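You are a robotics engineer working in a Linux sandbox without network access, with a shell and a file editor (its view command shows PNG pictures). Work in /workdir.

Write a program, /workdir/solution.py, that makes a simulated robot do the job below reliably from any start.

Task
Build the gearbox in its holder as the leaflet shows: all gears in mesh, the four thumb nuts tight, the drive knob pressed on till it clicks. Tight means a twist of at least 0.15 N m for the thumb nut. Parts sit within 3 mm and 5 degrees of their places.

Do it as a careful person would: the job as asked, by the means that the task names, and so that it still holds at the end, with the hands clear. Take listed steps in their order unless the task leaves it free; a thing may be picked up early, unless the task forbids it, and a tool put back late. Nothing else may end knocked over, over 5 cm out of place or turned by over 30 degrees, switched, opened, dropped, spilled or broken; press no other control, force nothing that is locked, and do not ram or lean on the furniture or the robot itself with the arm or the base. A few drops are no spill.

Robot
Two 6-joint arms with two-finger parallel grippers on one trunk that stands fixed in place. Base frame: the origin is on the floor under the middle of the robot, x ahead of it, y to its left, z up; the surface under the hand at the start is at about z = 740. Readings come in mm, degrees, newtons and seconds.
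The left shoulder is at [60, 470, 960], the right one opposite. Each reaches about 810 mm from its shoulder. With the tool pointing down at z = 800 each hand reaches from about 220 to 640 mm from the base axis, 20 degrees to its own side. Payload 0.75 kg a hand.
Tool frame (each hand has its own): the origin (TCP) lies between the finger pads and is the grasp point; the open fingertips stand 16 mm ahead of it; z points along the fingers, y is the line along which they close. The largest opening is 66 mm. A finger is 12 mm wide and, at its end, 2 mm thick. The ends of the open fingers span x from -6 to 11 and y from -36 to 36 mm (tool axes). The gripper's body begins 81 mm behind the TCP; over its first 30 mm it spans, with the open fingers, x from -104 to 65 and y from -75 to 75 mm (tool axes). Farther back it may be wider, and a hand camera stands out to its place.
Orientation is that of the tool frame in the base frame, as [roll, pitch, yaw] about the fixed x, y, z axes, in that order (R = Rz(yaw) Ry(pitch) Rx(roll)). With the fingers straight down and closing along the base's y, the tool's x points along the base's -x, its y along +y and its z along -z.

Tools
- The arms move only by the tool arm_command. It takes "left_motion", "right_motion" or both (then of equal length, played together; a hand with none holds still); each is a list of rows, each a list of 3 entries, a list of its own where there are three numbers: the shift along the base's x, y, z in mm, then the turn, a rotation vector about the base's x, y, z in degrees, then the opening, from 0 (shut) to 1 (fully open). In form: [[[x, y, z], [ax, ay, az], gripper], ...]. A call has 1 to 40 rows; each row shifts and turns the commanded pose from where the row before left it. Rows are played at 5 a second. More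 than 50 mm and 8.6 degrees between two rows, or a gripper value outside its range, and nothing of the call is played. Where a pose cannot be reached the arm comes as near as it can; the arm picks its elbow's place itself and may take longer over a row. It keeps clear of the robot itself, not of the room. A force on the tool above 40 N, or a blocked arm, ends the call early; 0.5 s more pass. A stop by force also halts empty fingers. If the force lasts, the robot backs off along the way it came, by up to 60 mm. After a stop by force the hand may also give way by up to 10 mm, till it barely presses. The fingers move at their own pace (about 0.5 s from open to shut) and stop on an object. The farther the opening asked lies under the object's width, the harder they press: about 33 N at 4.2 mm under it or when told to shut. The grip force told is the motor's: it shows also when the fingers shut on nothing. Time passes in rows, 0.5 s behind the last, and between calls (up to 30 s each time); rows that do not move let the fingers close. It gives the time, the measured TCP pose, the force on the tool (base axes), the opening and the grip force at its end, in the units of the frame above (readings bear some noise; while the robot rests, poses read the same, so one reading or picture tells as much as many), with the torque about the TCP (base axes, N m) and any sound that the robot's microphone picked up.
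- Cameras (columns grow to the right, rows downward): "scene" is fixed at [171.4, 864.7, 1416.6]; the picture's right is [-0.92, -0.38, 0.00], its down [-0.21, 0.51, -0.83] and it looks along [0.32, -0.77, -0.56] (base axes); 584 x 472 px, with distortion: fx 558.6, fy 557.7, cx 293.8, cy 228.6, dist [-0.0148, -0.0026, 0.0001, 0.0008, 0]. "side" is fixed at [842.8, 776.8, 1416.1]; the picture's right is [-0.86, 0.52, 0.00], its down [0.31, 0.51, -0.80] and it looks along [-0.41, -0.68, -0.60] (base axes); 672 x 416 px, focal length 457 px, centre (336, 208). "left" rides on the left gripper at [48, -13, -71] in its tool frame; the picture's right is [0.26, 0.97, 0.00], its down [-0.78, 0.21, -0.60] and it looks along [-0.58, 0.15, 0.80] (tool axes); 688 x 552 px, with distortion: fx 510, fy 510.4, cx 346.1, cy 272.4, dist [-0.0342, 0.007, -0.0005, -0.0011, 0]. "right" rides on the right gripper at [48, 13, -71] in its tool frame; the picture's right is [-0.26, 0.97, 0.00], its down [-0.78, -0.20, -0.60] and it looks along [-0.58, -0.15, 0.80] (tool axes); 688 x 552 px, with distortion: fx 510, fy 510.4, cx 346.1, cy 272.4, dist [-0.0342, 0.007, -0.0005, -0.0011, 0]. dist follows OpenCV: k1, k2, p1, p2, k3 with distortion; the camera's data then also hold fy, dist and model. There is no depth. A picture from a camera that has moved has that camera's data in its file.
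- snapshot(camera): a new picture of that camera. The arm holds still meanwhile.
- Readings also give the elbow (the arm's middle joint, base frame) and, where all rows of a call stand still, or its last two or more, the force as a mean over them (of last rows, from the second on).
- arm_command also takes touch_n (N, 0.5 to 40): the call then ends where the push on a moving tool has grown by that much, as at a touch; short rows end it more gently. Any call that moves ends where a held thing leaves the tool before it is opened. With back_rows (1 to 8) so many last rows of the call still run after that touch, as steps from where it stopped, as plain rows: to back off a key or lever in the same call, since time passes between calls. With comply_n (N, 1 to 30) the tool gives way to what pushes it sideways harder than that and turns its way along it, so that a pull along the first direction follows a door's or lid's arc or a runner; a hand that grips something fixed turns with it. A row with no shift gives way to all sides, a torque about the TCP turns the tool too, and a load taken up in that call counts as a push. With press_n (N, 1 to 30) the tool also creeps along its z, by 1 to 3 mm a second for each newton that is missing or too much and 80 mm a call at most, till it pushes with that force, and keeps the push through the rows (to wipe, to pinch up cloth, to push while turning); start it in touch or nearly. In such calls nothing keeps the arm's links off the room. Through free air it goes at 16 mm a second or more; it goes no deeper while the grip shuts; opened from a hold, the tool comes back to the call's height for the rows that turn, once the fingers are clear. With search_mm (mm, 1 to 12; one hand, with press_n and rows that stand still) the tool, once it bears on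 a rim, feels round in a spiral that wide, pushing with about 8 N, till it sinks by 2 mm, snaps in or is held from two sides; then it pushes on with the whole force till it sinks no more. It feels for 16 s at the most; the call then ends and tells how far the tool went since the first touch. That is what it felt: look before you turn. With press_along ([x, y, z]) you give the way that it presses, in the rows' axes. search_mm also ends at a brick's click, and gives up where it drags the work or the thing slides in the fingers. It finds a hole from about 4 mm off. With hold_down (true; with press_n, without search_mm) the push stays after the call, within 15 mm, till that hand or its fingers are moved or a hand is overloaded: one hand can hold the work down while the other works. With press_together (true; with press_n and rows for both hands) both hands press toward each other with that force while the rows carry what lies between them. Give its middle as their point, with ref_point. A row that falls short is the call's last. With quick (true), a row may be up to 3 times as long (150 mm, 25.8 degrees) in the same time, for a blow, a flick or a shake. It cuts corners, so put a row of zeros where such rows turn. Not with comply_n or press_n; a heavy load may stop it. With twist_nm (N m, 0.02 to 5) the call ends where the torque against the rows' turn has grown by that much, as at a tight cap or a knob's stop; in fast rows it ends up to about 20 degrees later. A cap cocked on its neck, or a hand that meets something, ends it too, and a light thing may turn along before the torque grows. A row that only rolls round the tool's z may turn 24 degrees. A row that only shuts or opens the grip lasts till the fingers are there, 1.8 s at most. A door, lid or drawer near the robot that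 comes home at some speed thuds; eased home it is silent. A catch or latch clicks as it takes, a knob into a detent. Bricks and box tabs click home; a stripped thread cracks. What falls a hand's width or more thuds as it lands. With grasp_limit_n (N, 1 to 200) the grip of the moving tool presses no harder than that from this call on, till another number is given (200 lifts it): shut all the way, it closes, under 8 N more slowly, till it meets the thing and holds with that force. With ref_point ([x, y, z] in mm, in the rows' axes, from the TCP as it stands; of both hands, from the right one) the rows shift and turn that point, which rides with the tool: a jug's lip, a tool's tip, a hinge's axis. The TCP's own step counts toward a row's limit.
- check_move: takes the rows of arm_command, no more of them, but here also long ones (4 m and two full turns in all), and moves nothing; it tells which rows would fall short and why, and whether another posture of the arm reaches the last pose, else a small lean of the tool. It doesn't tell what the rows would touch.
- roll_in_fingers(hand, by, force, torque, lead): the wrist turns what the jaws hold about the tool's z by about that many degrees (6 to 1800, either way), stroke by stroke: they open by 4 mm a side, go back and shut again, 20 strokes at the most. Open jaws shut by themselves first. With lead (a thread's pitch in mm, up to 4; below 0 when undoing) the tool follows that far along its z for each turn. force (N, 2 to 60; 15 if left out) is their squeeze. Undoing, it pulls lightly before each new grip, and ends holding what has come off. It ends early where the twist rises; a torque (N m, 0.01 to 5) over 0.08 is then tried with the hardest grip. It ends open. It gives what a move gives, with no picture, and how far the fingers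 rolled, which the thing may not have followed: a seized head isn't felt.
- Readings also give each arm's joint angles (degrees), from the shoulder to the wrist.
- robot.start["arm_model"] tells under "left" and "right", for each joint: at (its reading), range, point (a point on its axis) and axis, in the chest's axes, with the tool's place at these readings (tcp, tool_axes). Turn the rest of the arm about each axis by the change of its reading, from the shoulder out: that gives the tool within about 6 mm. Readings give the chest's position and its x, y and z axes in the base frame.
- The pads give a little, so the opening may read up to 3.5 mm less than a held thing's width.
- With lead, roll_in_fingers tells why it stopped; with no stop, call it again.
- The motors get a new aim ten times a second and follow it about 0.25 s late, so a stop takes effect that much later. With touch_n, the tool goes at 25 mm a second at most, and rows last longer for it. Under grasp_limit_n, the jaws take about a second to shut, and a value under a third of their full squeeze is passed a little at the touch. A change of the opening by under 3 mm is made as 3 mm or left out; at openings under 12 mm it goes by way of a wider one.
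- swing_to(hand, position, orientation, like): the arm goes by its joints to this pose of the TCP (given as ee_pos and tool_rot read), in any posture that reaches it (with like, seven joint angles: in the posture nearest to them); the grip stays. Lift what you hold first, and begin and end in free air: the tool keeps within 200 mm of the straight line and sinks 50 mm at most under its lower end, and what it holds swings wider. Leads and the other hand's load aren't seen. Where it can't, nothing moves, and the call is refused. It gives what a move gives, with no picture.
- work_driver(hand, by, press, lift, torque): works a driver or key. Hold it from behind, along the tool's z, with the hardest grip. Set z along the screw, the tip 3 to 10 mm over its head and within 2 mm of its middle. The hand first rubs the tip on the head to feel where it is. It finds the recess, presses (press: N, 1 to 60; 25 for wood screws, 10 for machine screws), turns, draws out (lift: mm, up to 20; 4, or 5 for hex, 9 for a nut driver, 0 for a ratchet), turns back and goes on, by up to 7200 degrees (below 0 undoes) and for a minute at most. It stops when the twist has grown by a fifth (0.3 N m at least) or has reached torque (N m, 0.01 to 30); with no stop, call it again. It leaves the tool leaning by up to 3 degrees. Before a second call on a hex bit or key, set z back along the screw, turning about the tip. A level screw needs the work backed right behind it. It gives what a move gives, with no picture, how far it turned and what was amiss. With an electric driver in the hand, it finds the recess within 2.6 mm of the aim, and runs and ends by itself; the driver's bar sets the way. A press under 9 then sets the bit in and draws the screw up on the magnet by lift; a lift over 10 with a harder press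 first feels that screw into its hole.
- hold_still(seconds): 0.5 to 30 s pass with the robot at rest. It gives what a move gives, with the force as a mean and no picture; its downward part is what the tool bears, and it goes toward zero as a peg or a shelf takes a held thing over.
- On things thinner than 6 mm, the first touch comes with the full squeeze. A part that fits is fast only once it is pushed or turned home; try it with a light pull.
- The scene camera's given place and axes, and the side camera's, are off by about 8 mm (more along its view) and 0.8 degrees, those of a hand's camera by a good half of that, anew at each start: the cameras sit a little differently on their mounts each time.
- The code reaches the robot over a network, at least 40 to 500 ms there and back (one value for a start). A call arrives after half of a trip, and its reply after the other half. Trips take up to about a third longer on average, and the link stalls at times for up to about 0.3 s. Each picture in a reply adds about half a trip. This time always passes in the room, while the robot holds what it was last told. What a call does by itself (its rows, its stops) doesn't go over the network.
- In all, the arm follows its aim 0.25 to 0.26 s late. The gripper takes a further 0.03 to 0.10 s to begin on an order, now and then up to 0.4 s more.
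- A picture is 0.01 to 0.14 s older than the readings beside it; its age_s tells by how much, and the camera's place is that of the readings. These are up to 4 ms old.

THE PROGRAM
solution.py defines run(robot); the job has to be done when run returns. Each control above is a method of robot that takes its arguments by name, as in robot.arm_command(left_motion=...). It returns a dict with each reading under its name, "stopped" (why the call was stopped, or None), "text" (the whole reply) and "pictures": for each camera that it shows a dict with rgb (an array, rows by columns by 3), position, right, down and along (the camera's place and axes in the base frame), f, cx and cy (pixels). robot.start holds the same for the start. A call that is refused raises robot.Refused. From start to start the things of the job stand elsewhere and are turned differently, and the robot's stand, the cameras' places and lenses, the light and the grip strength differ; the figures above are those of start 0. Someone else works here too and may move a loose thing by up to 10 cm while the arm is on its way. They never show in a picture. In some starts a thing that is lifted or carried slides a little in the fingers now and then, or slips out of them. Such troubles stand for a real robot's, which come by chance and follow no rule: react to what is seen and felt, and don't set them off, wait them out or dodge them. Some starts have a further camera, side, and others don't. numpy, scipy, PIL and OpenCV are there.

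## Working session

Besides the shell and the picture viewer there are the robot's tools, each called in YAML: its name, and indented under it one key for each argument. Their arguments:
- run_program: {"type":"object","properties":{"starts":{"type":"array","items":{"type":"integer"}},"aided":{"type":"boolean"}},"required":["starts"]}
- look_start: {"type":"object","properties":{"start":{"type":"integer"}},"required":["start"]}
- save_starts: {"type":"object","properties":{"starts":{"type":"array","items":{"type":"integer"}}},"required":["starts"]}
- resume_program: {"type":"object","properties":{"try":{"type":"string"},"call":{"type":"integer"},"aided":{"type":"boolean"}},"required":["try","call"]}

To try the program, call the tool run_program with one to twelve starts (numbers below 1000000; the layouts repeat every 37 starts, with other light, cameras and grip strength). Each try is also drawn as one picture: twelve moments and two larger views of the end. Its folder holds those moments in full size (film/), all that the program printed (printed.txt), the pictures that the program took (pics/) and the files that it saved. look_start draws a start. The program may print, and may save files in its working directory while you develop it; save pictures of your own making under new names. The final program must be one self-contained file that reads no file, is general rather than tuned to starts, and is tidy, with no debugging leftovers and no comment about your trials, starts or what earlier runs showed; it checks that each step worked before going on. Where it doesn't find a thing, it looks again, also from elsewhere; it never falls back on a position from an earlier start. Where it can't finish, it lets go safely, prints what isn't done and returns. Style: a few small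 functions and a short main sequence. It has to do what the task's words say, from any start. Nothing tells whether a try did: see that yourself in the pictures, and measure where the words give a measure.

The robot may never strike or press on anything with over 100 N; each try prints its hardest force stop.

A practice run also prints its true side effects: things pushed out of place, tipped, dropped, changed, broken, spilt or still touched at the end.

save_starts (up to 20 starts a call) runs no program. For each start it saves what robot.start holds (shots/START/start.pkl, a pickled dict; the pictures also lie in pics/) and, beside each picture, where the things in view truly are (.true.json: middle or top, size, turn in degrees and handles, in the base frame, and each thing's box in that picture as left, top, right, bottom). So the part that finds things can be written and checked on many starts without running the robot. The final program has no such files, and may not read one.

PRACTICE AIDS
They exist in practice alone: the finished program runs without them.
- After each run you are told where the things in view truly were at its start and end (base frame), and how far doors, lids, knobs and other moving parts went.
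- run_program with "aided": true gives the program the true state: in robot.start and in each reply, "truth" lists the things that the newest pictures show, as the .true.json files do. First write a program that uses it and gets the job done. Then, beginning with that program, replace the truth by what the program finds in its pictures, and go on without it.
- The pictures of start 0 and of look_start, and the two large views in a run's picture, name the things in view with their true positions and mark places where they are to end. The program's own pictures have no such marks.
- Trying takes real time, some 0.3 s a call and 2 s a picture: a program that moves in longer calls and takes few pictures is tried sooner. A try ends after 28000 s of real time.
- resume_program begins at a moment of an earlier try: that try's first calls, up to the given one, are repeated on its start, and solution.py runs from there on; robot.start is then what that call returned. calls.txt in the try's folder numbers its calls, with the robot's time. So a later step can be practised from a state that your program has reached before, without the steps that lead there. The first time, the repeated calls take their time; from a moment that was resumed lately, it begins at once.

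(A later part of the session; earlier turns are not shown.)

```bash
cd /workdir/dev; cat cell.py plan.py
```

```text
from arm import *
from parts import *

ERROR_SPREAD = np.array([1.5, 1, 1, 4, 3, 3, 4, 4, 4, 0.3, 0.3, 0.3, 8, 5, 3, 0.35, 0.35])
STANDING = (10, 10, 1.0, 0.2, 0.2, 10)
WOOD = (24, 42, 0.35, 0.75, 0.3, 9)
SWEEP = ((15, 260, -30), (12, 440, -10), (-8, 440, -10), (-15, 260, -30), (-28, 440, -10),
         (-42, 270, -30), (-48, 440, -12), (-66, 400, -22), (-68, 270, -30))
HOLDER_VIEWS = ((0, 0, 0, 280), (-15, 0, 0, 260), (0, -30, 0, 240), (15, 0, -30, 220), (30, -30, 0, 230),
                (32, 0, 0, 200), (30, 30, 0, 230), (15, 0, 30, 220), (0, 30, 0, 240), (0, 0, 60, 320), (0, 0, -60, 320))
PLATFORM = (185 - 1e5, 0, 1e5, 833)


class Unfinished(Exception):
    pass


class View(Picture):
    """A hand camera's picture, with the posture in which it was taken."""

    def __init__(self, arm):
        super().__init__(arm.look())
        self.arm, self.q = arm, arm.q
        self.fingers, self.hsv = (fingers_shape(arm.width), inv(arm.mount)), None
        hidden = np.zeros(self.rgb.shape[:2], np.uint8)
        for side in (-1, 1):
            corners = finger_corners(arm.width, side)
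            corners[12:] = (corners[8:12] + corners[12:]) / 2
            cv2.fillConvexPoly(hidden, cv2.convexHull(self.project(apply(inv(arm.mount), corners)).astype(np.int32)), 1)
        self.clear = cv2.dilate(hidden, np.ones((9, 9))) == 0

    @property
    def camera(self):
        return self.arm.pose_at(self.q) @ self.arm.mount

    def on_level(self, uv, z):
        """Where the rays through these pixels meet the level z."""
        C = self.camera
        rays = self.rays(uv) @ C[:3, :3].T
        return C[:3, 3] + rays * (z - C[2, 3]) / np.minimum(rays[:, 2:], -0.05)

    def mask(self, colour):
        """The pixels of this colour, leaving out the hand's own fingers."""
        if self.hsv is None:
            self.hsv = cv2.cvtColor(self.smooth / 255, cv2.COLOR_RGB2HSV)
            self.hsv[..., 0] = (self.hsv[..., 0] + 30) % 360 - 30
            wood = cv2.inRange(self.hsv, (24, 0.35, 0.15), (42, 0.68, 1)) > 0
            self.hsv[..., 2] /= np.percentile(self.hsv[wood, 2], 60) if wood.any() else 0.6
        return (cv2.inRange(self.hsv, colour[0::2], colour[1::2]) > 0) & self.clear

    def match(self, shape, guesses, reach, spread, others=()):
        """Best fit near these poses (base frame): the pose, the share of edge matched, and the share in view."""
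        C = inv(self.camera)
        others = [self.fingers] + [(other, C @ T) for other, T in others]
        starts = self.search(shape, [C @ T for T in guesses], reach, others)[:3]
        fits = [self.fit(shape, T, spread, others, (5, 3, 2, 2), prior=C @ self.settle(inv(C) @ T, guesses[0])) for _, T in starts]
        if not fits:
            return guesses[0], 0.0, 0.0
        T, share, _ = max(fits, key=lambda fit: fit[1])
        eye = inv(T)[:3, 3]
        return inv(C) @ T, share, len(self.outline(shape, T, others)[0]) / (~shape.hides(shape.samples(eye)[0], eye)).sum()

    def settle(self, T, like):
        """T moved along its line of sight to the height of the other pose, and tilted as that is."""
        eye = self.camera[:3, 3]
        place = eye + (T[:3, 3] - eye) * (like[2, 3] - eye[2]) / (T[2, 3] - eye[2])
        return frame(place, (like @ turn(z=yaw_of(inv(like) @ T)))[:3, :3])

    def spot(self, part, known=()):
        """Share of matched edge and pose of each such part that stands on the table here, away from the known places."""
        found, wood = [], self.mask(WOOD)
        mask = cv2.morphologyEx(self.mask(part.colour).astype(np.uint8), cv2.MORPH_CLOSE, np.ones((3, 3)))
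        for pixels in blobs(cv2.morphologyEx(mask, cv2.MORPH_OPEN, np.ones((2, 2)))):
            points = self.on_level(pixels, part.foot + 0.7 * part.posts[0, 3] * (part is not SUN) + 10 * (part is SUN))
            (x, y), radius = cv2.minEnclosingCircle(points[:, :2].astype(np.float32))
            if not 0.6 * part.radius < radius < 1.25 * part.radius + 12 or not within_reach(x, y) or \
                    any(np.hypot(x - T[0, 3], y - T[1, 3]) < part.radius for T in known):
                continue
            around = Shape()
            around.circle(max(part.radius, 26 * (part is BEARING)) + 18, TABLE, x, y)
            uv = self.project(apply(inv(self.camera), around.points)).astype(int).clip(0, self.size - 1)
            if wood[uv[:, 1], uv[:, 0]].mean() < 0.3:
                continue
            guesses = [shift(x, y, part.foot) @ turn(z=a) for a in part.yaws(max(part.period / 18, 5))]
            T, share, seen = self.match(part.shape, guesses, 8 + part.radius / 3, STANDING)
            if share > 0.6 and seen > 0.7 and abs(T[2, 3] - part.foot) < 5:
                found.append((share * seen, upright(T)))
        return found


def within_reach(x, y):
    return x > 150 and np.hypot(x - 60, abs(y) - 470) < 800


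def blobs(mask, least=30):
    count, labels, stats, _ = cv2.connectedComponentsWithStats(mask.astype(np.uint8))
    return [np.argwhere(labels == k)[:, ::-1] for k in range(1, count) if stats[k, cv2.CC_STAT_AREA] >= least]


class Thing:
    """A part as last seen: on the table, or built in."""

    def __init__(self, part, pose):
        self.part, self.pose, self.built = part, pose, False


class Cell:
    """The two arms and what is known of the table."""

    def __init__(self, robot):
        self.arms = [Arm(robot, 'left'), Arm(robot, 'right')]
        self.holder, self.sightings, self.things, self.stand, self.busy = None, [], [], None, None

    def park(self, arm):
        arm.move(shift(z=max(0, 960 - arm.pose[2, 3])) @ arm.pose, shift(*arm.shoulder[:2], 1010) @ shift(270) @ leaning(0, 0))

    def use(self, arm):
        """Get the other arm out of this one's way."""
        for other in self.arms:
            if other is not arm and other.name == self.busy:
                self.park(other)
        self.busy = arm.name

    def sweep(self, arm, swing=0):
        """Pictures of this arm's half of the table."""
        views, side = [], np.sign(arm.shoulder[1])
        for bearing, reach, lean in SWEEP:
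            arm.move(shift(*arm.shoulder[:2], 1010) @ turn(z=side * bearing + swing) @ shift(reach) @ leaning(0, lean), opening=66)
            views.append(View(arm))
        self.park(arm)
        return views

    def spot_holder(self, views):
        """The holder's pose as the best of these pictures shows it, or None."""
        best, pose = 170, None
        for view in views:
            red, blue = view.smooth[..., 0], view.smooth[..., 2]
            white = ((blue > 0.7 * red) & (blue > 1.6 * np.median(blue))).astype(np.uint8)
            for pixels in blobs(cv2.morphologyEx(white, cv2.MORPH_OPEN, np.ones((13, 13))), 2000):
                (x, y), size, yaw = cv2.minAreaRect(view.on_level(pixels[::7], PLATE)[:, :2].astype(np.float32))
                if 75 < min(size) and max(size) < 135:
                    guesses = [inv(view.camera) @ shift(x, y, PLATE + z) @ turn(z=yaw + a + b)
                               for z in (-20, 0, 20) for a in (0, 90) for b in (-5, 0, 5)]
                    T, share = self.fit_holder(view, guesses, 30)[:2]
                    merit = share ** 2 * len(view.outline(HOLDER, T, [view.fingers])[0])
                    if merit > best:
                        best, pose = merit, upright(view.camera @ T)
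        return pose

    def fit_holder(self, view, guesses, reach):
        fits = [view.fit(HOLDER, T, (20, 20, 20, 5, 5, 5), [view.fingers], (10, 8, 6, 4, 3, 2, 2))
                for _, T in view.search(HOLDER, guesses, reach, [view.fingers])[:3]]
        return max(fits, key=lambda fit: fit[1], default=(np.eye(4), 0.0, None))

    def view_pose(self, arm, point, lean, swing, roll, distance, floor):
        """Tool pose from which the camera looks at the point, as near as the arm gets."""
        R = leaning(arm.bearing(point) + swing, lean) @ turn(z=roll)
        T = shift(*(point - apply(R @ arm.mount, (0, 0, distance)))) @ R
        T[2, 3] = max(T[2, 3], floor)
        for _ in range(60):
            if solve_joints(inv(arm.foot) @ T)[1] > 585:
                T[:2, 3] -= 0.01 * (T[:2, 3] - arm.shoulder[:2])
        return T

    def calibrate(self, arm):
        """Look at the holder from many sides, and learn the arm's errors from what is seen."""
        seen = 0
        for lean, swing, roll, distance in HOLDER_VIEWS:
            arm.move(self.view_pose(arm, apply(self.holder, (0, 0, 35)), lean, swing, roll, distance, PLATE + 145))
            view = View(arm)
            guesses = [inv(view.camera) @ self.holder @ shift(z=z) @ turn(z=a)
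                       for z in ((-20, -10, 0, 10, 20) if seen < 4 else (0,)) for a in ((-6, -3, 0, 3, 6) if seen < 4 else (0,))]
            T, share, info = self.fit_holder(view, guesses, 110 if seen < 4 else 30)
            if share > 0.62:
                seen += 1
                self.add_sighting(view, T, info)
                self.adjust()
        self.park(arm)
        return seen >= 7

    def add_sighting(self, view, T, info):
        spread = np.linalg.inv(info) + np.diag(np.square([0.15, 0.15, 0.15, 0.04, 0.04, 0.04]))
        self.sightings.append((view.arm, view.q, T, np.linalg.cholesky(np.linalg.inv(spread)).T))

    def adjust(self):
        """The arms' errors and the holder's place that agree best with all sightings."""
        def misses(x):
            self.holder = shift(x[0], x[1], PLATE) @ turn(z=x[2])
            for arm, errors in zip(self.arms, x[3:].reshape(2, -1)):
                arm.set_errors(errors)
            return np.array([W @ twist(inv(arm.pose_at(q) @ arm.mount @ T) @ self.holder) for arm, q, T, W in self.sightings])

        x = np.concatenate([self.holder[:2, 3], [yaw_of(self.holder)]] + [arm.errors for arm in self.arms])
        hold = np.diag(np.r_[0, 0, 0, np.tile(1 / ERROR_SPREAD ** 2, 2)])
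        for _ in range(2):
            miss = misses(x)
            J = np.stack([(misses(x + 1e-3 * e) - miss) / 1e-3 for e in np.eye(len(x))], 2)
            weight = np.ones(len(miss))
            for _ in range(8):
                step = -np.linalg.solve(np.einsum('n,nij,nik->jk', weight, J, J) + hold,
                                        np.einsum('n,nij,ni->j', weight, J, miss) + hold @ x)
                weight = 1 / (1 + ((miss + J @ step) ** 2).sum(1) / 25)
            x = x + step
        return misses(x)

    def note(self, views):
        """Add the parts that these pictures show and that are not known yet."""
        for part in PARTS:
            missing = part.count - sum(thing.part is part for thing in self.things)
            found = [find for view in views for find in view.spot(part, [thing.pose for thing in self.things])] if missing else []
            for merit, T in sorted(found, key=lambda find: -find[0]):
                if missing and merit > 0.68 and self.is_free(T[:2, 3], part.radius / 2):
                    self.things.append(Thing(part, T))
                    missing -= 1
        if self.stand is None:
            self.stand = next((thing.pose[:2, 3] for thing in self.things if thing.part is BEARING), None)
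        return len(self.things) == sum(part.count for part in PARTS)

    def is_free(self, place, radius):
        return np.abs(apply(inv(self.holder), (*place, PLATE))[:2]).max() > 50 + radius and \
            all(np.linalg.norm(place - thing.pose[:2, 3]) > radius + 0.8 * thing.part.radius for thing in self.things)

    def posts(self, but=None):
        """All that stands up from the table, as upright cylinders; of the gearbox only what is narrow."""
        posts = [(*apply(self.holder, (x, y, 0))[:2], 3, PLATE + STUD_TOP) for x, y in STUDS]
        posts += [(*apply(self.holder, (x, y, 0))[:2], 29, PLATE) for x in (-30, 30) for y in (-30, 30)] + [PLATFORM]
        if self.stand is not None and (but is None or but.part is not BEARING):
            posts += [(*self.stand, 35, TABLE + 6), (*self.stand, 7, TABLE + 23)]
        for thing in self.things:
            if thing is not but:
                posts += [post for post in thing.part.posts_at(thing.pose) if not thing.built or post[2] < 12 or post[3] > PLATE + 80]
        return np.array(posts)

    def around(self, thing, T):
        """Shapes and poses of what may hide part of a thing at this pose."""
        near = [(other.part.shape, other.pose) for other in self.things
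                if other is not thing and np.linalg.norm(other.pose[:2, 3] - T[:2, 3]) < 100]
        return near + [(HOLDER, self.holder)]

    def watch(self, arm, point, distance=190, swing=0):
        """A picture of the point from above, with the hand clear of everything."""
        self.use(arm)
        lean = np.clip((np.linalg.norm(point[:2] - arm.shoulder[:2]) - 640) / 4, 0, 25) - np.clip((330 - point[0]) / 3, 0, 30)
        T, posts = self.view_pose(arm, point, lean, swing, 0, distance, TABLE + 70), self.posts()
        while clearance(apply(T, hand_skin(66)), posts) < 18:
            T = self.view_pose(arm, point, lean, swing, 0, distance, T[2, 3] + 10)
        self.travel(arm, T, opening=66)
        return View(arm)

    def travel(self, arm, T, hang=20, **options):
        """Go up, over and down to the pose; hang is how far the fingers or their load reach below the tool."""
        high = PLATE + 112 + hang
        A = arm.pose
        if np.linalg.norm(A[:2, 3] - T[:2, 3]) < 3 and np.linalg.norm(gap(A, T)[3:]) < 5:
            return arm.move(T, **options)
        if A[2, 3] < high - 3:
            arm.move(shift(z=high - A[2, 3]) @ A, speed=25, rest=0)
        return arm.move(*[shift(z=high - T[2, 3]) @ T][:int(T[2, 3] < high - 3)], T, **options)
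from cell import *

LEANS = (0, 8, 15, 20, 25, 30, 35, 40, 45, 50)
STRETCH = 592


def rate(arm, T, hand, posts):
    """Merit of a tool pose: clear of the posts, well within reach, and with the wrist little twisted."""
    swing = abs(arm.swing(T))
    stretch = np.inf if swing > 145 else max(arm.stretch(T), arm.stretch(shift(z=max(0, PLATE + 135 - T[2, 3])) @ T))
    if stretch > STRETCH or apply(T, BODY_SKIN)[:, 2].min() < TABLE + 8:
        return -np.inf
    room = clearance(apply(T, hand), posts)
    return -np.inf if room < 1 else -24 / min(room, 14) - max(stretch - 570, 0) / 15 - (swing / 60) ** 2


def best_pose(arm, poses, hand, posts):
    return max(((rate(arm, T, hand, posts), T) for T in poses), key=lambda pair: pair[0])


def choose_grip(cell, arm, thing, goals):
    """Merit, tool pose for taking the thing, and the pose in which the thing is then set down."""
    part, posts = thing.part, cell.posts(thing)
    wide, narrow = (hand_skin(part.width, min(part.width + more, 66)) for more in (14, 7))
    own = part.posts[1:] if part is RING else part.posts[2:]
    best = (-np.inf, None, None)
    for lean in LEANS:
        cost = lean / 12 + max(lean - 35, 0) / 3
        for grip in part.grips(lean):
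            if -3.4 - cost < best[0] or part in (RING, OUTPUT, MIDDLE) and clearance(apply(grip, wide), own) < 3:
                continue
            take, pick = best_pose(arm, [thing.pose @ copy @ grip for copy in part.copies()], wide, posts)
            if take - 1.7 - cost > best[0]:
                put, place = best_pose(arm, [goal @ copy @ grip for goal in goals for copy in part.copies()], narrow, posts)
                if take + put - cost > best[0]:
                    best = (take + put - cost, pick, place @ inv(pick) @ thing.pose)
    return best


def free_places(cell, thing):
    """Places on the table with room round them, those first that both arms reach best."""
    others = np.array([(*other.pose[:2, 3], other.part.radius) for other in cell.things if other is not thing] +
                      [(*cell.stand, 35)] * (cell.stand is not None))
    places = []
    for x in range(310 + int(thing.part.radius), 620, 15):
        for y in range(-360, 361, 15):
            beside = np.maximum(np.abs(apply(inv(cell.holder), (x, y, PLATE))[:2]) - (65, 75), 0)
            room = min(np.linalg.norm(beside), (np.hypot(others[:, 0] - x, others[:, 1] - y) - others[:, 2]).min()) - thing.part.radius
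            if room > 12:
                places.append((np.hypot(x - 60, abs(y) + 470) - 3 * min(room, 40), x, y))
    return [shift(x, y, TABLE) for _, x, y in sorted(places)]


def choose_way(cell, things, goals):
    """Arm, thing and goals for the next pick: these goals if they can be reached well, else a place on the way."""
    merit, arm, thing = max(((choose_grip(cell, arm, thing, goals)[0], arm, thing) for thing in things for arm in cell.arms),
                            key=lambda way: way[0])
    best = (merit, arm, thing, goals)
    if merit > -16:
        return best[1:]
    for thing in things:
        for place in free_places(cell, thing)[:60:6]:
            stops = [place @ turn(z=a) for a in thing.part.yaws(15)]
            (first, _, stop), arm = max(((choose_grip(cell, arm, thing, stops), arm) for arm in cell.arms), key=lambda way: way[0][0])
            if first > -np.inf:
                now, thing.pose = thing.pose, stop
                second = max(choose_grip(cell, arm, thing, goals)[0] for arm in cell.arms)
                thing.pose = now
                if min(first, second) - 4 > best[0]:
                    best = (min(first, second) - 4, arm, thing, [stop])
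            if best[0] > -16:
                return best[1:]
    if best[0] == -np.inf:
        raise Unfinished(f'no way was found to take the {things[0].part.name} to its place')
    return best[1:]
```

```bash
cd /workdir/dev; cat job.py devlog.py exp14.py exp13.py tools.py v8.py
```

```text
from plan import *

IN_HAND = (2, 2, 2, 4, 4, 8)
SEATED = (0.5, 0.5, 5, 0.5, 0.5, 10)
SHAKES = ((1.5, 0, 0), (-1.5, 0, 0), (0, 1.5, 0), (0, -1.5, 0), (0, 0, 1.5), (0, 0, -1.5))
TWISTS = ((0, 0, 6), (0, 0, -6), (0, 0, 12), (0, 0, -12))


class Setback(Exception):
    pass


class Load:
    """A thing in a hand."""

    def __init__(self, cell, arm, thing):
        self.cell, self.arm, self.thing, self.part = cell, arm, thing, thing.part
        self.held = inv(arm.pose) @ thing.pose

    @property
    def pose(self):
        return self.arm.pose @ self.held

    def tool_for(self, T):
        return T @ inv(self.held)

    def height(self, goal):
        return self.pose[2, 3] - goal[2, 3]

    def feel(self):
        if self.arm.width < 0.6 * self.part.width:
            raise Setback('not in the fingers')

    def look(self):
        """See how the thing lies in the fingers now."""
        self.feel()
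        view = View(self.arm)
        T = inv(self.arm.mount) @ self.held
        others = [view.fingers] + [(shape, inv(view.camera) @ U) for shape, U in self.cell.around(self.thing, self.pose)]
        fits = [view.fit(self.part.shape, U, IN_HAND, others, (8, 6, 4, 3, 2, 2), prior=T)
                for U in [T] + [U for _, U in view.search(self.part.shape, [T], 20, others)]]
        T, share, _ = max(fits, key=lambda fit: fit[1])
        say('  in hand', twist(inv(self.held) @ self.arm.mount @ T), 'share %.2f' % share, 'width', self.arm.width)  # dev
        LOG[-1].update(tag='held', part=self.part.name, T=T)  # dev
        if share > 0.55:
            self.held = self.arm.mount @ T
        return share > 0.55

    def go(self, T, **options):
        self.arm.move(self.tool_for(T), **options)
        self.feel()

    def carry(self, T):
        self.cell.travel(self.arm, self.tool_for(T), hang=self.arm.pose[2, 3] - self.pose[2, 3])
        self.feel()

    def sink(self, goal, step=7):
        """One short step down toward the goal; gives how far the thing went."""
        before = self.height(goal)
        heights = np.linspace(before, max(before - step, -3), 4)[1:]
        self.arm.follow([self.arm.joints_for(self.tool_for(shift(z=z) @ goal)) for z in heights], free=False)
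        self.feel()
        say('   sink', twist(inv(goal) @ self.pose), self.arm.aim - self.arm.q, self.arm.reply[self.arm.name + '_contact_force'])  # dev
        return before - self.height(goal)

    def let_go(self):
        self.thing.pose = upright(self.pose)
        self.arm.grip(min(self.part.width + 7, 66))
        self.arm.move(shift(z=30) @ self.arm.pose, speed=12, rest=0)


def check_place(cell, view, thing, reach, spread=STANDING, shape=None, hiders=None):
    """Whether the picture shows the thing about where it is thought to be; if so its pose is brought up to date."""
    turns = (0, -8, 8) if thing.part.period else (0,)
    T, share, seen = view.match(shape or thing.part.shape, [thing.pose @ turn(z=a) for a in turns], reach, spread,
                                hiders or cell.around(thing, thing.pose))
    say('  place', thing.part.name, twist(inv(thing.pose) @ T), 'share %.2f seen %.2f' % (share, seen))  # dev
    LOG[-1].update(tag='place', part=thing.part.name, T=inv(view.camera) @ T)  # dev
    there = share > 0.6 and abs(T[2, 3] - thing.pose[2, 3]) < 3
    if there:
        thing.pose = upright(T)
    return there


def middle_of(thing):
    return apply(thing.pose, (0, 0, thing.part.height / 2))


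def take(cell, arm, thing, goals):
    """Pick a loose thing up in a grip that suits the goals; gives the load and the goal that it suits."""
    part = thing.part
    if not check_place(cell, cell.watch(arm, middle_of(thing)), thing, 20):
        raise Setback('not where it was')
    merit, pick, goal = choose_grip(cell, arm, thing, goals)
    if pick is None:
        raise Setback('no room to grip it')
    say('  grip', arm.name, 'merit %.1f lean %.0f swing %.0f' % (merit, 180 - tilt_of(pick), arm.swing(pick)))  # dev
    grip = inv(thing.pose) @ pick
    cell.travel(arm, shift(z=22) @ pick, opening=min(part.width + 14, 66))
    if not check_place(cell, View(arm), thing, 12):
        raise Setback('not where it was')
    pick = thing.pose @ grip
    arm.move(shift(z=5) @ pick, speed=8)
    arm.line_up(pick, PAD, 0, 1.0)
    arm.dip(arm.pose[2, 3] - pick[2, 3])
    say('  at pick', twist(inv(pick) @ arm.pose))  # dev
    arm.grip(0)
    load = Load(cell, arm, thing)
    say('  closed', twist(inv(pick) @ arm.pose), arm.width)  # dev
    arm.move(shift(z=30) @ arm.pose, speed=10)
    load.look()
    return load, goal


def lower(load, goal, tricks, near):
    """Feel the way down to the goal, shaking or twisting the load where it sticks."""
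    left = list(tricks)
    while load.height(goal) > near and left:
        if load.sink(goal) > 1:
            left = list(tricks)
        elif load.height(goal) < near + 1.5:
            break
        else:
            x, y, yaw = left.pop(0)
            aside = goal @ shift(x, y) @ turn(z=yaw)
            if load.arm.stretch(load.tool_for(aside)) < STRETCH + 8:
                load.sink(aside, 5)
    return load.height(goal) < near + 1.5


def insert(load, goal, entry, near=2):
    """Lower the load on to its goal; entry is the height above it at which the two first meet."""
    arm, part = load.arm, load.part
    load.carry(shift(z=entry + 14) @ goal)
    for attempt in range(4):
        load.look()
        load.go(shift(z=entry + 6) @ goal, speed=5)
        arm.line_up(load.tool_for(shift(z=entry) @ goal), load.held[:3, 3], 50 * (part in (RING, COVER)), 0.7)
        arm.dip(load.height(goal) - max(entry - 4, -1))
        say('   dip', twist(inv(goal) @ load.pose), arm.aim - arm.q)  # dev
        if lower(load, goal, TWISTS + SHAKES[:4] if part in (PLANET, SUN, MIDDLE) else SHAKES, near):
            return True
        load.go(shift(z=entry + 14) @ goal, speed=8)
    return False


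def fetch(cell, part, goals):
    """Get such a part into a hand that can bring it to one of the goals."""
    for _ in range(4):
        arm, thing, stops = choose_way(cell, [thing for thing in cell.things if thing.part is part and not thing.built], goals)
        load, goal = take(cell, arm, thing, stops)
        if stops is goals:
            return load, goal
        say('  relay to', goal[:3, 3])  # dev
        load.carry(shift(z=12) @ goal)
        lower(load, goal, SHAKES[:1], 0.5)
        load.let_go()
        thing.pose[2, 3] = TABLE


def fit(cell, part, goals, entry, near=2):
    load, goal = fetch(cell, part, goals)
    done = insert(load, goal, entry, near)
    say('  inserted', done, load.height(goal))  # dev
    load.let_go()
    thing = load.thing
    thing.built, thing.pose = True, goal
    view = cell.watch(load.arm, middle_of(thing))
    return thing, view


def planet_seats(cell, carrier):
    """Poses of planets on the carrier's pins, with their teeth in the ring's gaps."""
    seats = apply(inv(cell.holder) @ carrier.pose, np.c_[PINS, np.full(3, carrier.part.posts[0, 3])])
    return [cell.holder @ shift(x, y, z) @ turn(z=15 - 2 * np.degrees(np.arctan2(y, x))) for x, y, z in seats]


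def sun_seat(cell, carrier):
    """Pose of a gear in the middle of the carrier's planets, with its teeth in their gaps."""
    T = inv(cell.holder) @ carrier.pose
    return cell.holder @ shift(z=T[2, 3] + carrier.part.posts[0, 3]) @ turn(z=4 * yaw_of(T))


def planets(cell, carrier):
    built = []
    for k in range(3):
        thing, view = fit(cell, PLANET, planet_seats(cell, carrier)[k:k + 1], 19.5)
        built.append(thing)
        hiders = [(other.part.shape, other.pose) for other in cell.things if other.built and other.part is RING]
        check_place(cell, view, carrier, 6, SEATED, carrier_shape(carrier.part.posts[0, 3], k + 1), hiders + [(HOLDER, cell.holder)])
        for planet, seat in zip(built, planet_seats(cell, carrier)):
            planet.pose = seat
        check_place(cell, view, thing, 6, SEATED)
        mark(cell, 'planet %d' % sum(t.built and t.part is PLANET for t in cell.things))  # dev


def place(cell, part, goals, entry, near=2):
    thing, view = fit(cell, part, goals, entry, near)
    check_place(cell, view, thing, 10, SEATED)
    mark(cell, part.name + ' %d' % sum(t.built and t.part is part for t in cell.things))  # dev
    return thing


def survey(cell):
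    for arm in cell.arms:
        cell.park(arm)
    views = [view for arm in cell.arms for view in cell.sweep(arm)]
    cell.holder = cell.spot_holder(views)
    for arm in cell.arms:
        say(cell.calibrate(arm), len(cell.sightings), twist(cell.holder), arm.errors)
    say(np.linalg.norm(cell.adjust(), axis=1))
    say(cell.note(views), *[(t.part.name[:6], t.pose[:3, 3].round().astype(int).tolist()) for t in cell.things])
    mark(cell, 'survey')  # dev


def stack(cell):
    H = cell.holder
    output = place(cell, OUTPUT, [H @ shift(z=-8.6) @ turn(z=a) for a in range(0, 120, 15)], 8.6)
    place(cell, RING, [H], STUD_TOP)
    planets(cell, output)
    middle = place(cell, MIDDLE, [sun_seat(cell, output) @ turn(z=a) for a in range(0, 120, 30)], 12.1)
    place(cell, RING, [H @ shift(z=29.5)], STUD_TOP - 29.5)
    planets(cell, middle)
    place(cell, SUN, [sun_seat(cell, middle)], 12.1)
    place(cell, COVER, [H @ shift(z=59)], 39.6)
    place(cell, BEARING, [H @ shift(z=78)], 20.6, 4.5)
import pickle, time, os
LOG, TAG, CALLS, TRACE = [], [''], [0], []
_look = Arm.look
def _logged(self):
    d = _look(self)
    LOG.append(dict(tag=TAG[0], cam=self.name, pic=d, q=self.q.copy(), width=self.width, time=self.reply.get('time'), call=CALLS[0]))
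    return d
Arm.look = _logged
np.set_printoptions(suppress=True, precision=2, linewidth=170)
class Counted:
    def __init__(self, robot): self._r = robot
    def __getattr__(self, k):
        v = getattr(self._r, k)
        if k in ('start', 'Refused'): return v
        def call(*a, **kw):
            CALLS[0] += 1
            r = v(*a, **kw)
            if k != 'snapshot': TRACE.append((CALLS[0], k, kw, {a: b for a, b in r.items() if a not in ('pictures', 'truth')}))
            return r
        return call
def state(c):
    return pickle.dumps(dict(holder=c.holder, stand=c.stand, busy=c.busy, things=[(t.part.name, t.pose, t.built) for t in c.things], calls=CALLS[0],
        arms=[{k: v for k, v in a.__dict__.items() if k != 'robot'} for a in c.arms], extra=getattr(c, 'extra', None)))
MARKS = {}
def mark(c, name):
    MARKS[name] = state(c); print(f'== {name}: call {CALLS[0]} t {max(a.reply["time"] for a in c.arms):.0f}', flush=True)
    pickle.dump(MARKS, open('marks.pkl', 'wb'))
def restore(robot, run, name):
    s = pickle.loads(pickle.load(open(f'/workdir/runs/{run}/marks.pkl', 'rb'))[name])
    c = Cell.__new__(Cell); c.holder, c.stand, c.sightings, c.things, c.arms, c.extra = s['holder'], s['stand'], [], [], [], s['extra']
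    c.busy = s.get('busy')
    for n, T, b in s['things']:
        c.things.append(Thing(next(p for p in PARTS if p.name == n), T)); c.things[-1].built = b
    for d in s['arms']:
        a = Arm.__new__(Arm); a.__dict__.update(d); a.robot = robot; c.arms.append(a)
    CALLS[0] = s['calls']
    return c
def dump(c, **more):
    pickle.dump(dict(log=LOG, trace=TRACE, holder=c.holder, cal={a.name: a.errors for a in c.arms}, **more), open('log.pkl', 'wb'))
def say(*a): print(*a, flush=True)
def run(robot):
    robot=Counted(robot); c=Cell(robot)
    try:
        survey(c); stack(c)
    finally: dump(c)
def run(robot):
    robot=Counted(robot); c=restore(robot,'014_start12','survey')
    try:
        c.things.append(Thing(KNOB,shift(618,-71,740)))
        out=fit(c,OUTPUT,[c.holder@shift(z=-8.8)@turn(z=a) for a in range(0,120,15)],8.8); mark(c,'output')
        fit(c,RING,[c.holder],STUD_TOP,50); mark(c,'ring')
        planets(c,out)
    finally: dump(c)
from vis import *
import pickle
from scipy.optimize import least_squares
def campose(p):
    R=np.array([p['right'],p['down'],p['along']]).T
    U,_,V=np.linalg.svd(R); return frame(p['position'],U@V)
def toolpose(rd,h): return frame(rd[h+'_ee_pos'],Rotation.from_euler('xyz',rd[h+'_tool_rot'],degrees=True).as_matrix())
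def draw(pic,items,scale=2,crop=True,pad=25,others=(),flip=True,gain=1.3):
    im=cv2.resize(np.clip(pic.rgb*float(gain),0,255).astype(np.uint8),None,fx=scale,fy=scale,interpolation=cv2.INTER_CUBIC); A=[]
    for k,(sh,T) in enumerate(items):
        _,P,uv,n=pic.outline(sh,T,[it for j,it in enumerate(items) if j!=k]+list(others))
        if not len(uv): continue
        off,st=pic.find_edges(uv,n,2); A.append(uv)
        for (u,v),o,s in zip(uv,off,st):
            cv2.circle(im,(int(((u+.5)*scale-.5)*16),int(((v+.5)*scale-.5)*16)),14,(0,255,0) if abs(o)<1 and s>2.5 else (255,0,255),-1,cv2.LINE_AA,4)
    if crop and A:
        A=np.vstack(A); a=np.maximum(A.min(0)-pad,0)*scale; b=(A.max(0)+pad)*scale
        im=im[int(a[1]):int(b[1]),int(a[0]):int(b[0])]
    return np.ascontiguousarray(im[::-1,::-1] if flip else im)
def montage(ims,name,cols=3,cell=(520,420),labels=None):
    rows=(len(ims)+cols-1)//cols; W=np.zeros((rows*cell[1],cols*cell[0],3),np.uint8)
    for i,im in enumerate(ims):
        s=min(cell[0]/im.shape[1],cell[1]/im.shape[0]); im=cv2.resize(im,None,fx=s,fy=s,interpolation=cv2.INTER_AREA if s<1 else cv2.INTER_CUBIC)[:cell[1],:cell[0]].copy()
        if labels: cv2.putText(im,str(labels[i]),(3,16),0,.5,(255,255,255),1,cv2.LINE_AA)
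        W[(i//cols)*cell[1]:(i//cols)*cell[1]+im.shape[0],(i%cols)*cell[0]:(i%cols)*cell[0]+im.shape[1]]=im
    cv2.imwrite('/workdir/pics/'+name+'.png',W[...,::-1])
def fitshape(make,par,free,views,reaches=(4,3,2,2),spread=(20,20,20,5,5,5),verbose=True):
    """views: list of [pic,T,others]; Gauss-Newton over shape parameters and poses"""
    par=dict(par)
    for reach in reaches:
        sh=make(**par); S=[make(**{**par,k:par[k]+.01}) for k in free]; n=len(free)
        H=np.eye(n)/4.; b=np.zeros(n); keep=[]
        for v in views:
            pic,T,oth=v
            T,share,_=pic.fit(sh,T,spread,oth,(reach,)); v[1]=T
            idx,P,uv,nr=pic.outline(sh,T,oth)
            if len(idx)<12: continue
            off,st=pic.find_edges(uv,nr,reach); w=np.clip((st-1.5)/5,0,1)/(1+(off/(.25*reach+.1))**2)
            eye=inv(T)[:3,3]
            Js=np.array([((pic.project(apply(T,s.samples(eye)[0][idx]))-uv)*nr).sum(1)/.01 for s in S]).T
            Jp=np.array([((pic.project(apply(T@untwist(e*.01),P))-uv)*nr).sum(1)/.01 for e in np.eye(6)]).T
            A=Jp.T@(Jp*w[:,None])+np.diag(1/np.square(spread)); B=Jp.T@(Js*w[:,None]); r=Jp.T@(w*off)
            H+=Js.T@(Js*w[:,None])-B.T@np.linalg.solve(A,B); b+=Js.T@(w*off)-B.T@np.linalg.solve(A,r); keep.append((v,A,B,r,share))
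        d=np.linalg.solve(H,b)
        for k,x in zip(free,d): par[k]+=x
        for v,A,B,r,_ in keep: v[1]=v[1]@untwist(np.linalg.solve(A,r-B@d))
    if verbose: print({k:f'{par[k]:.2f}±{s:.2f}' for k,s in zip(free,np.sqrt(np.diag(np.linalg.inv(H))))},'share',np.round([k[4] for k in keep],2) if len(keep)<16 else np.round(np.percentile([k[4] for k in keep],[0,25,50,100]),2))
    return par

def load(run):
    """cell with the run's calibration and a View for each logged picture"""
    import cell as C
    D=pickle.load(open(f'/workdir/runs/{run}/log.pkl','rb'))
    class Rb: start=pickle.load(open('/workdir/shots/0/start.pkl','rb'))
    c=C.Cell(Rb); c.holder=D['holder']; A={a.name:a for a in c.arms}
    for h,e in D['cal'].items(): A[h].set_errors(np.r_[e[0],e[1],np.zeros(5)] if len(e)==2 else e)
    if run in('011_start0','011_start21'):
        x=pickle.load(open('k5.pkl','rb'))[run[-1]=='1']; A['left'].set_errors(x[4:21]); A['right'].set_errors(x[22:39]); c.holder=shift(*x[:3])@turn(z=x[3])
    V=[]
    for l in D['log']:
        a=A[l['cam']]; a.q=l['q']; a.width=l['width']; a.look=lambda l=l:l['pic']
        v=C.View(a); v.tag=l['tag']; v.log=l; V.append(v)
    return c,V,D
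np.set_printoptions(suppress=True,precision=2,linewidth=170)
def show(v,gain=1.3): return np.clip(v.rgb[::-1,::-1]*gain,0,255).astype(np.uint8)
from tools import *
from cell import *
import sys
c,V,D=load(sys.argv[1]); P={p.name:p for p in PARTS}
sel=eval(sys.argv[2]) if len(sys.argv)>2 else range(len(V))
ims=[];lab=[]
for i in sel:
    v=V[i]
    if 'T' in v.log:
        im=draw(v,[(P[v.log['part']].shape,v.log['T'])],3,pad=int(sys.argv[3]) if len(sys.argv)>3 else 70,others=[v.fingers])
    else: im=show(v)
    ims.append(im); lab.append(f"{i} {v.tag} c{v.log['call']}")
n=len(ims); cols=1 if n==1 else 2 if n<=4 else 3 if n<=9 else 4
montage(ims,'a',cols,(1400//cols,1120//cols) if n>1 else (900,720),lab)
```

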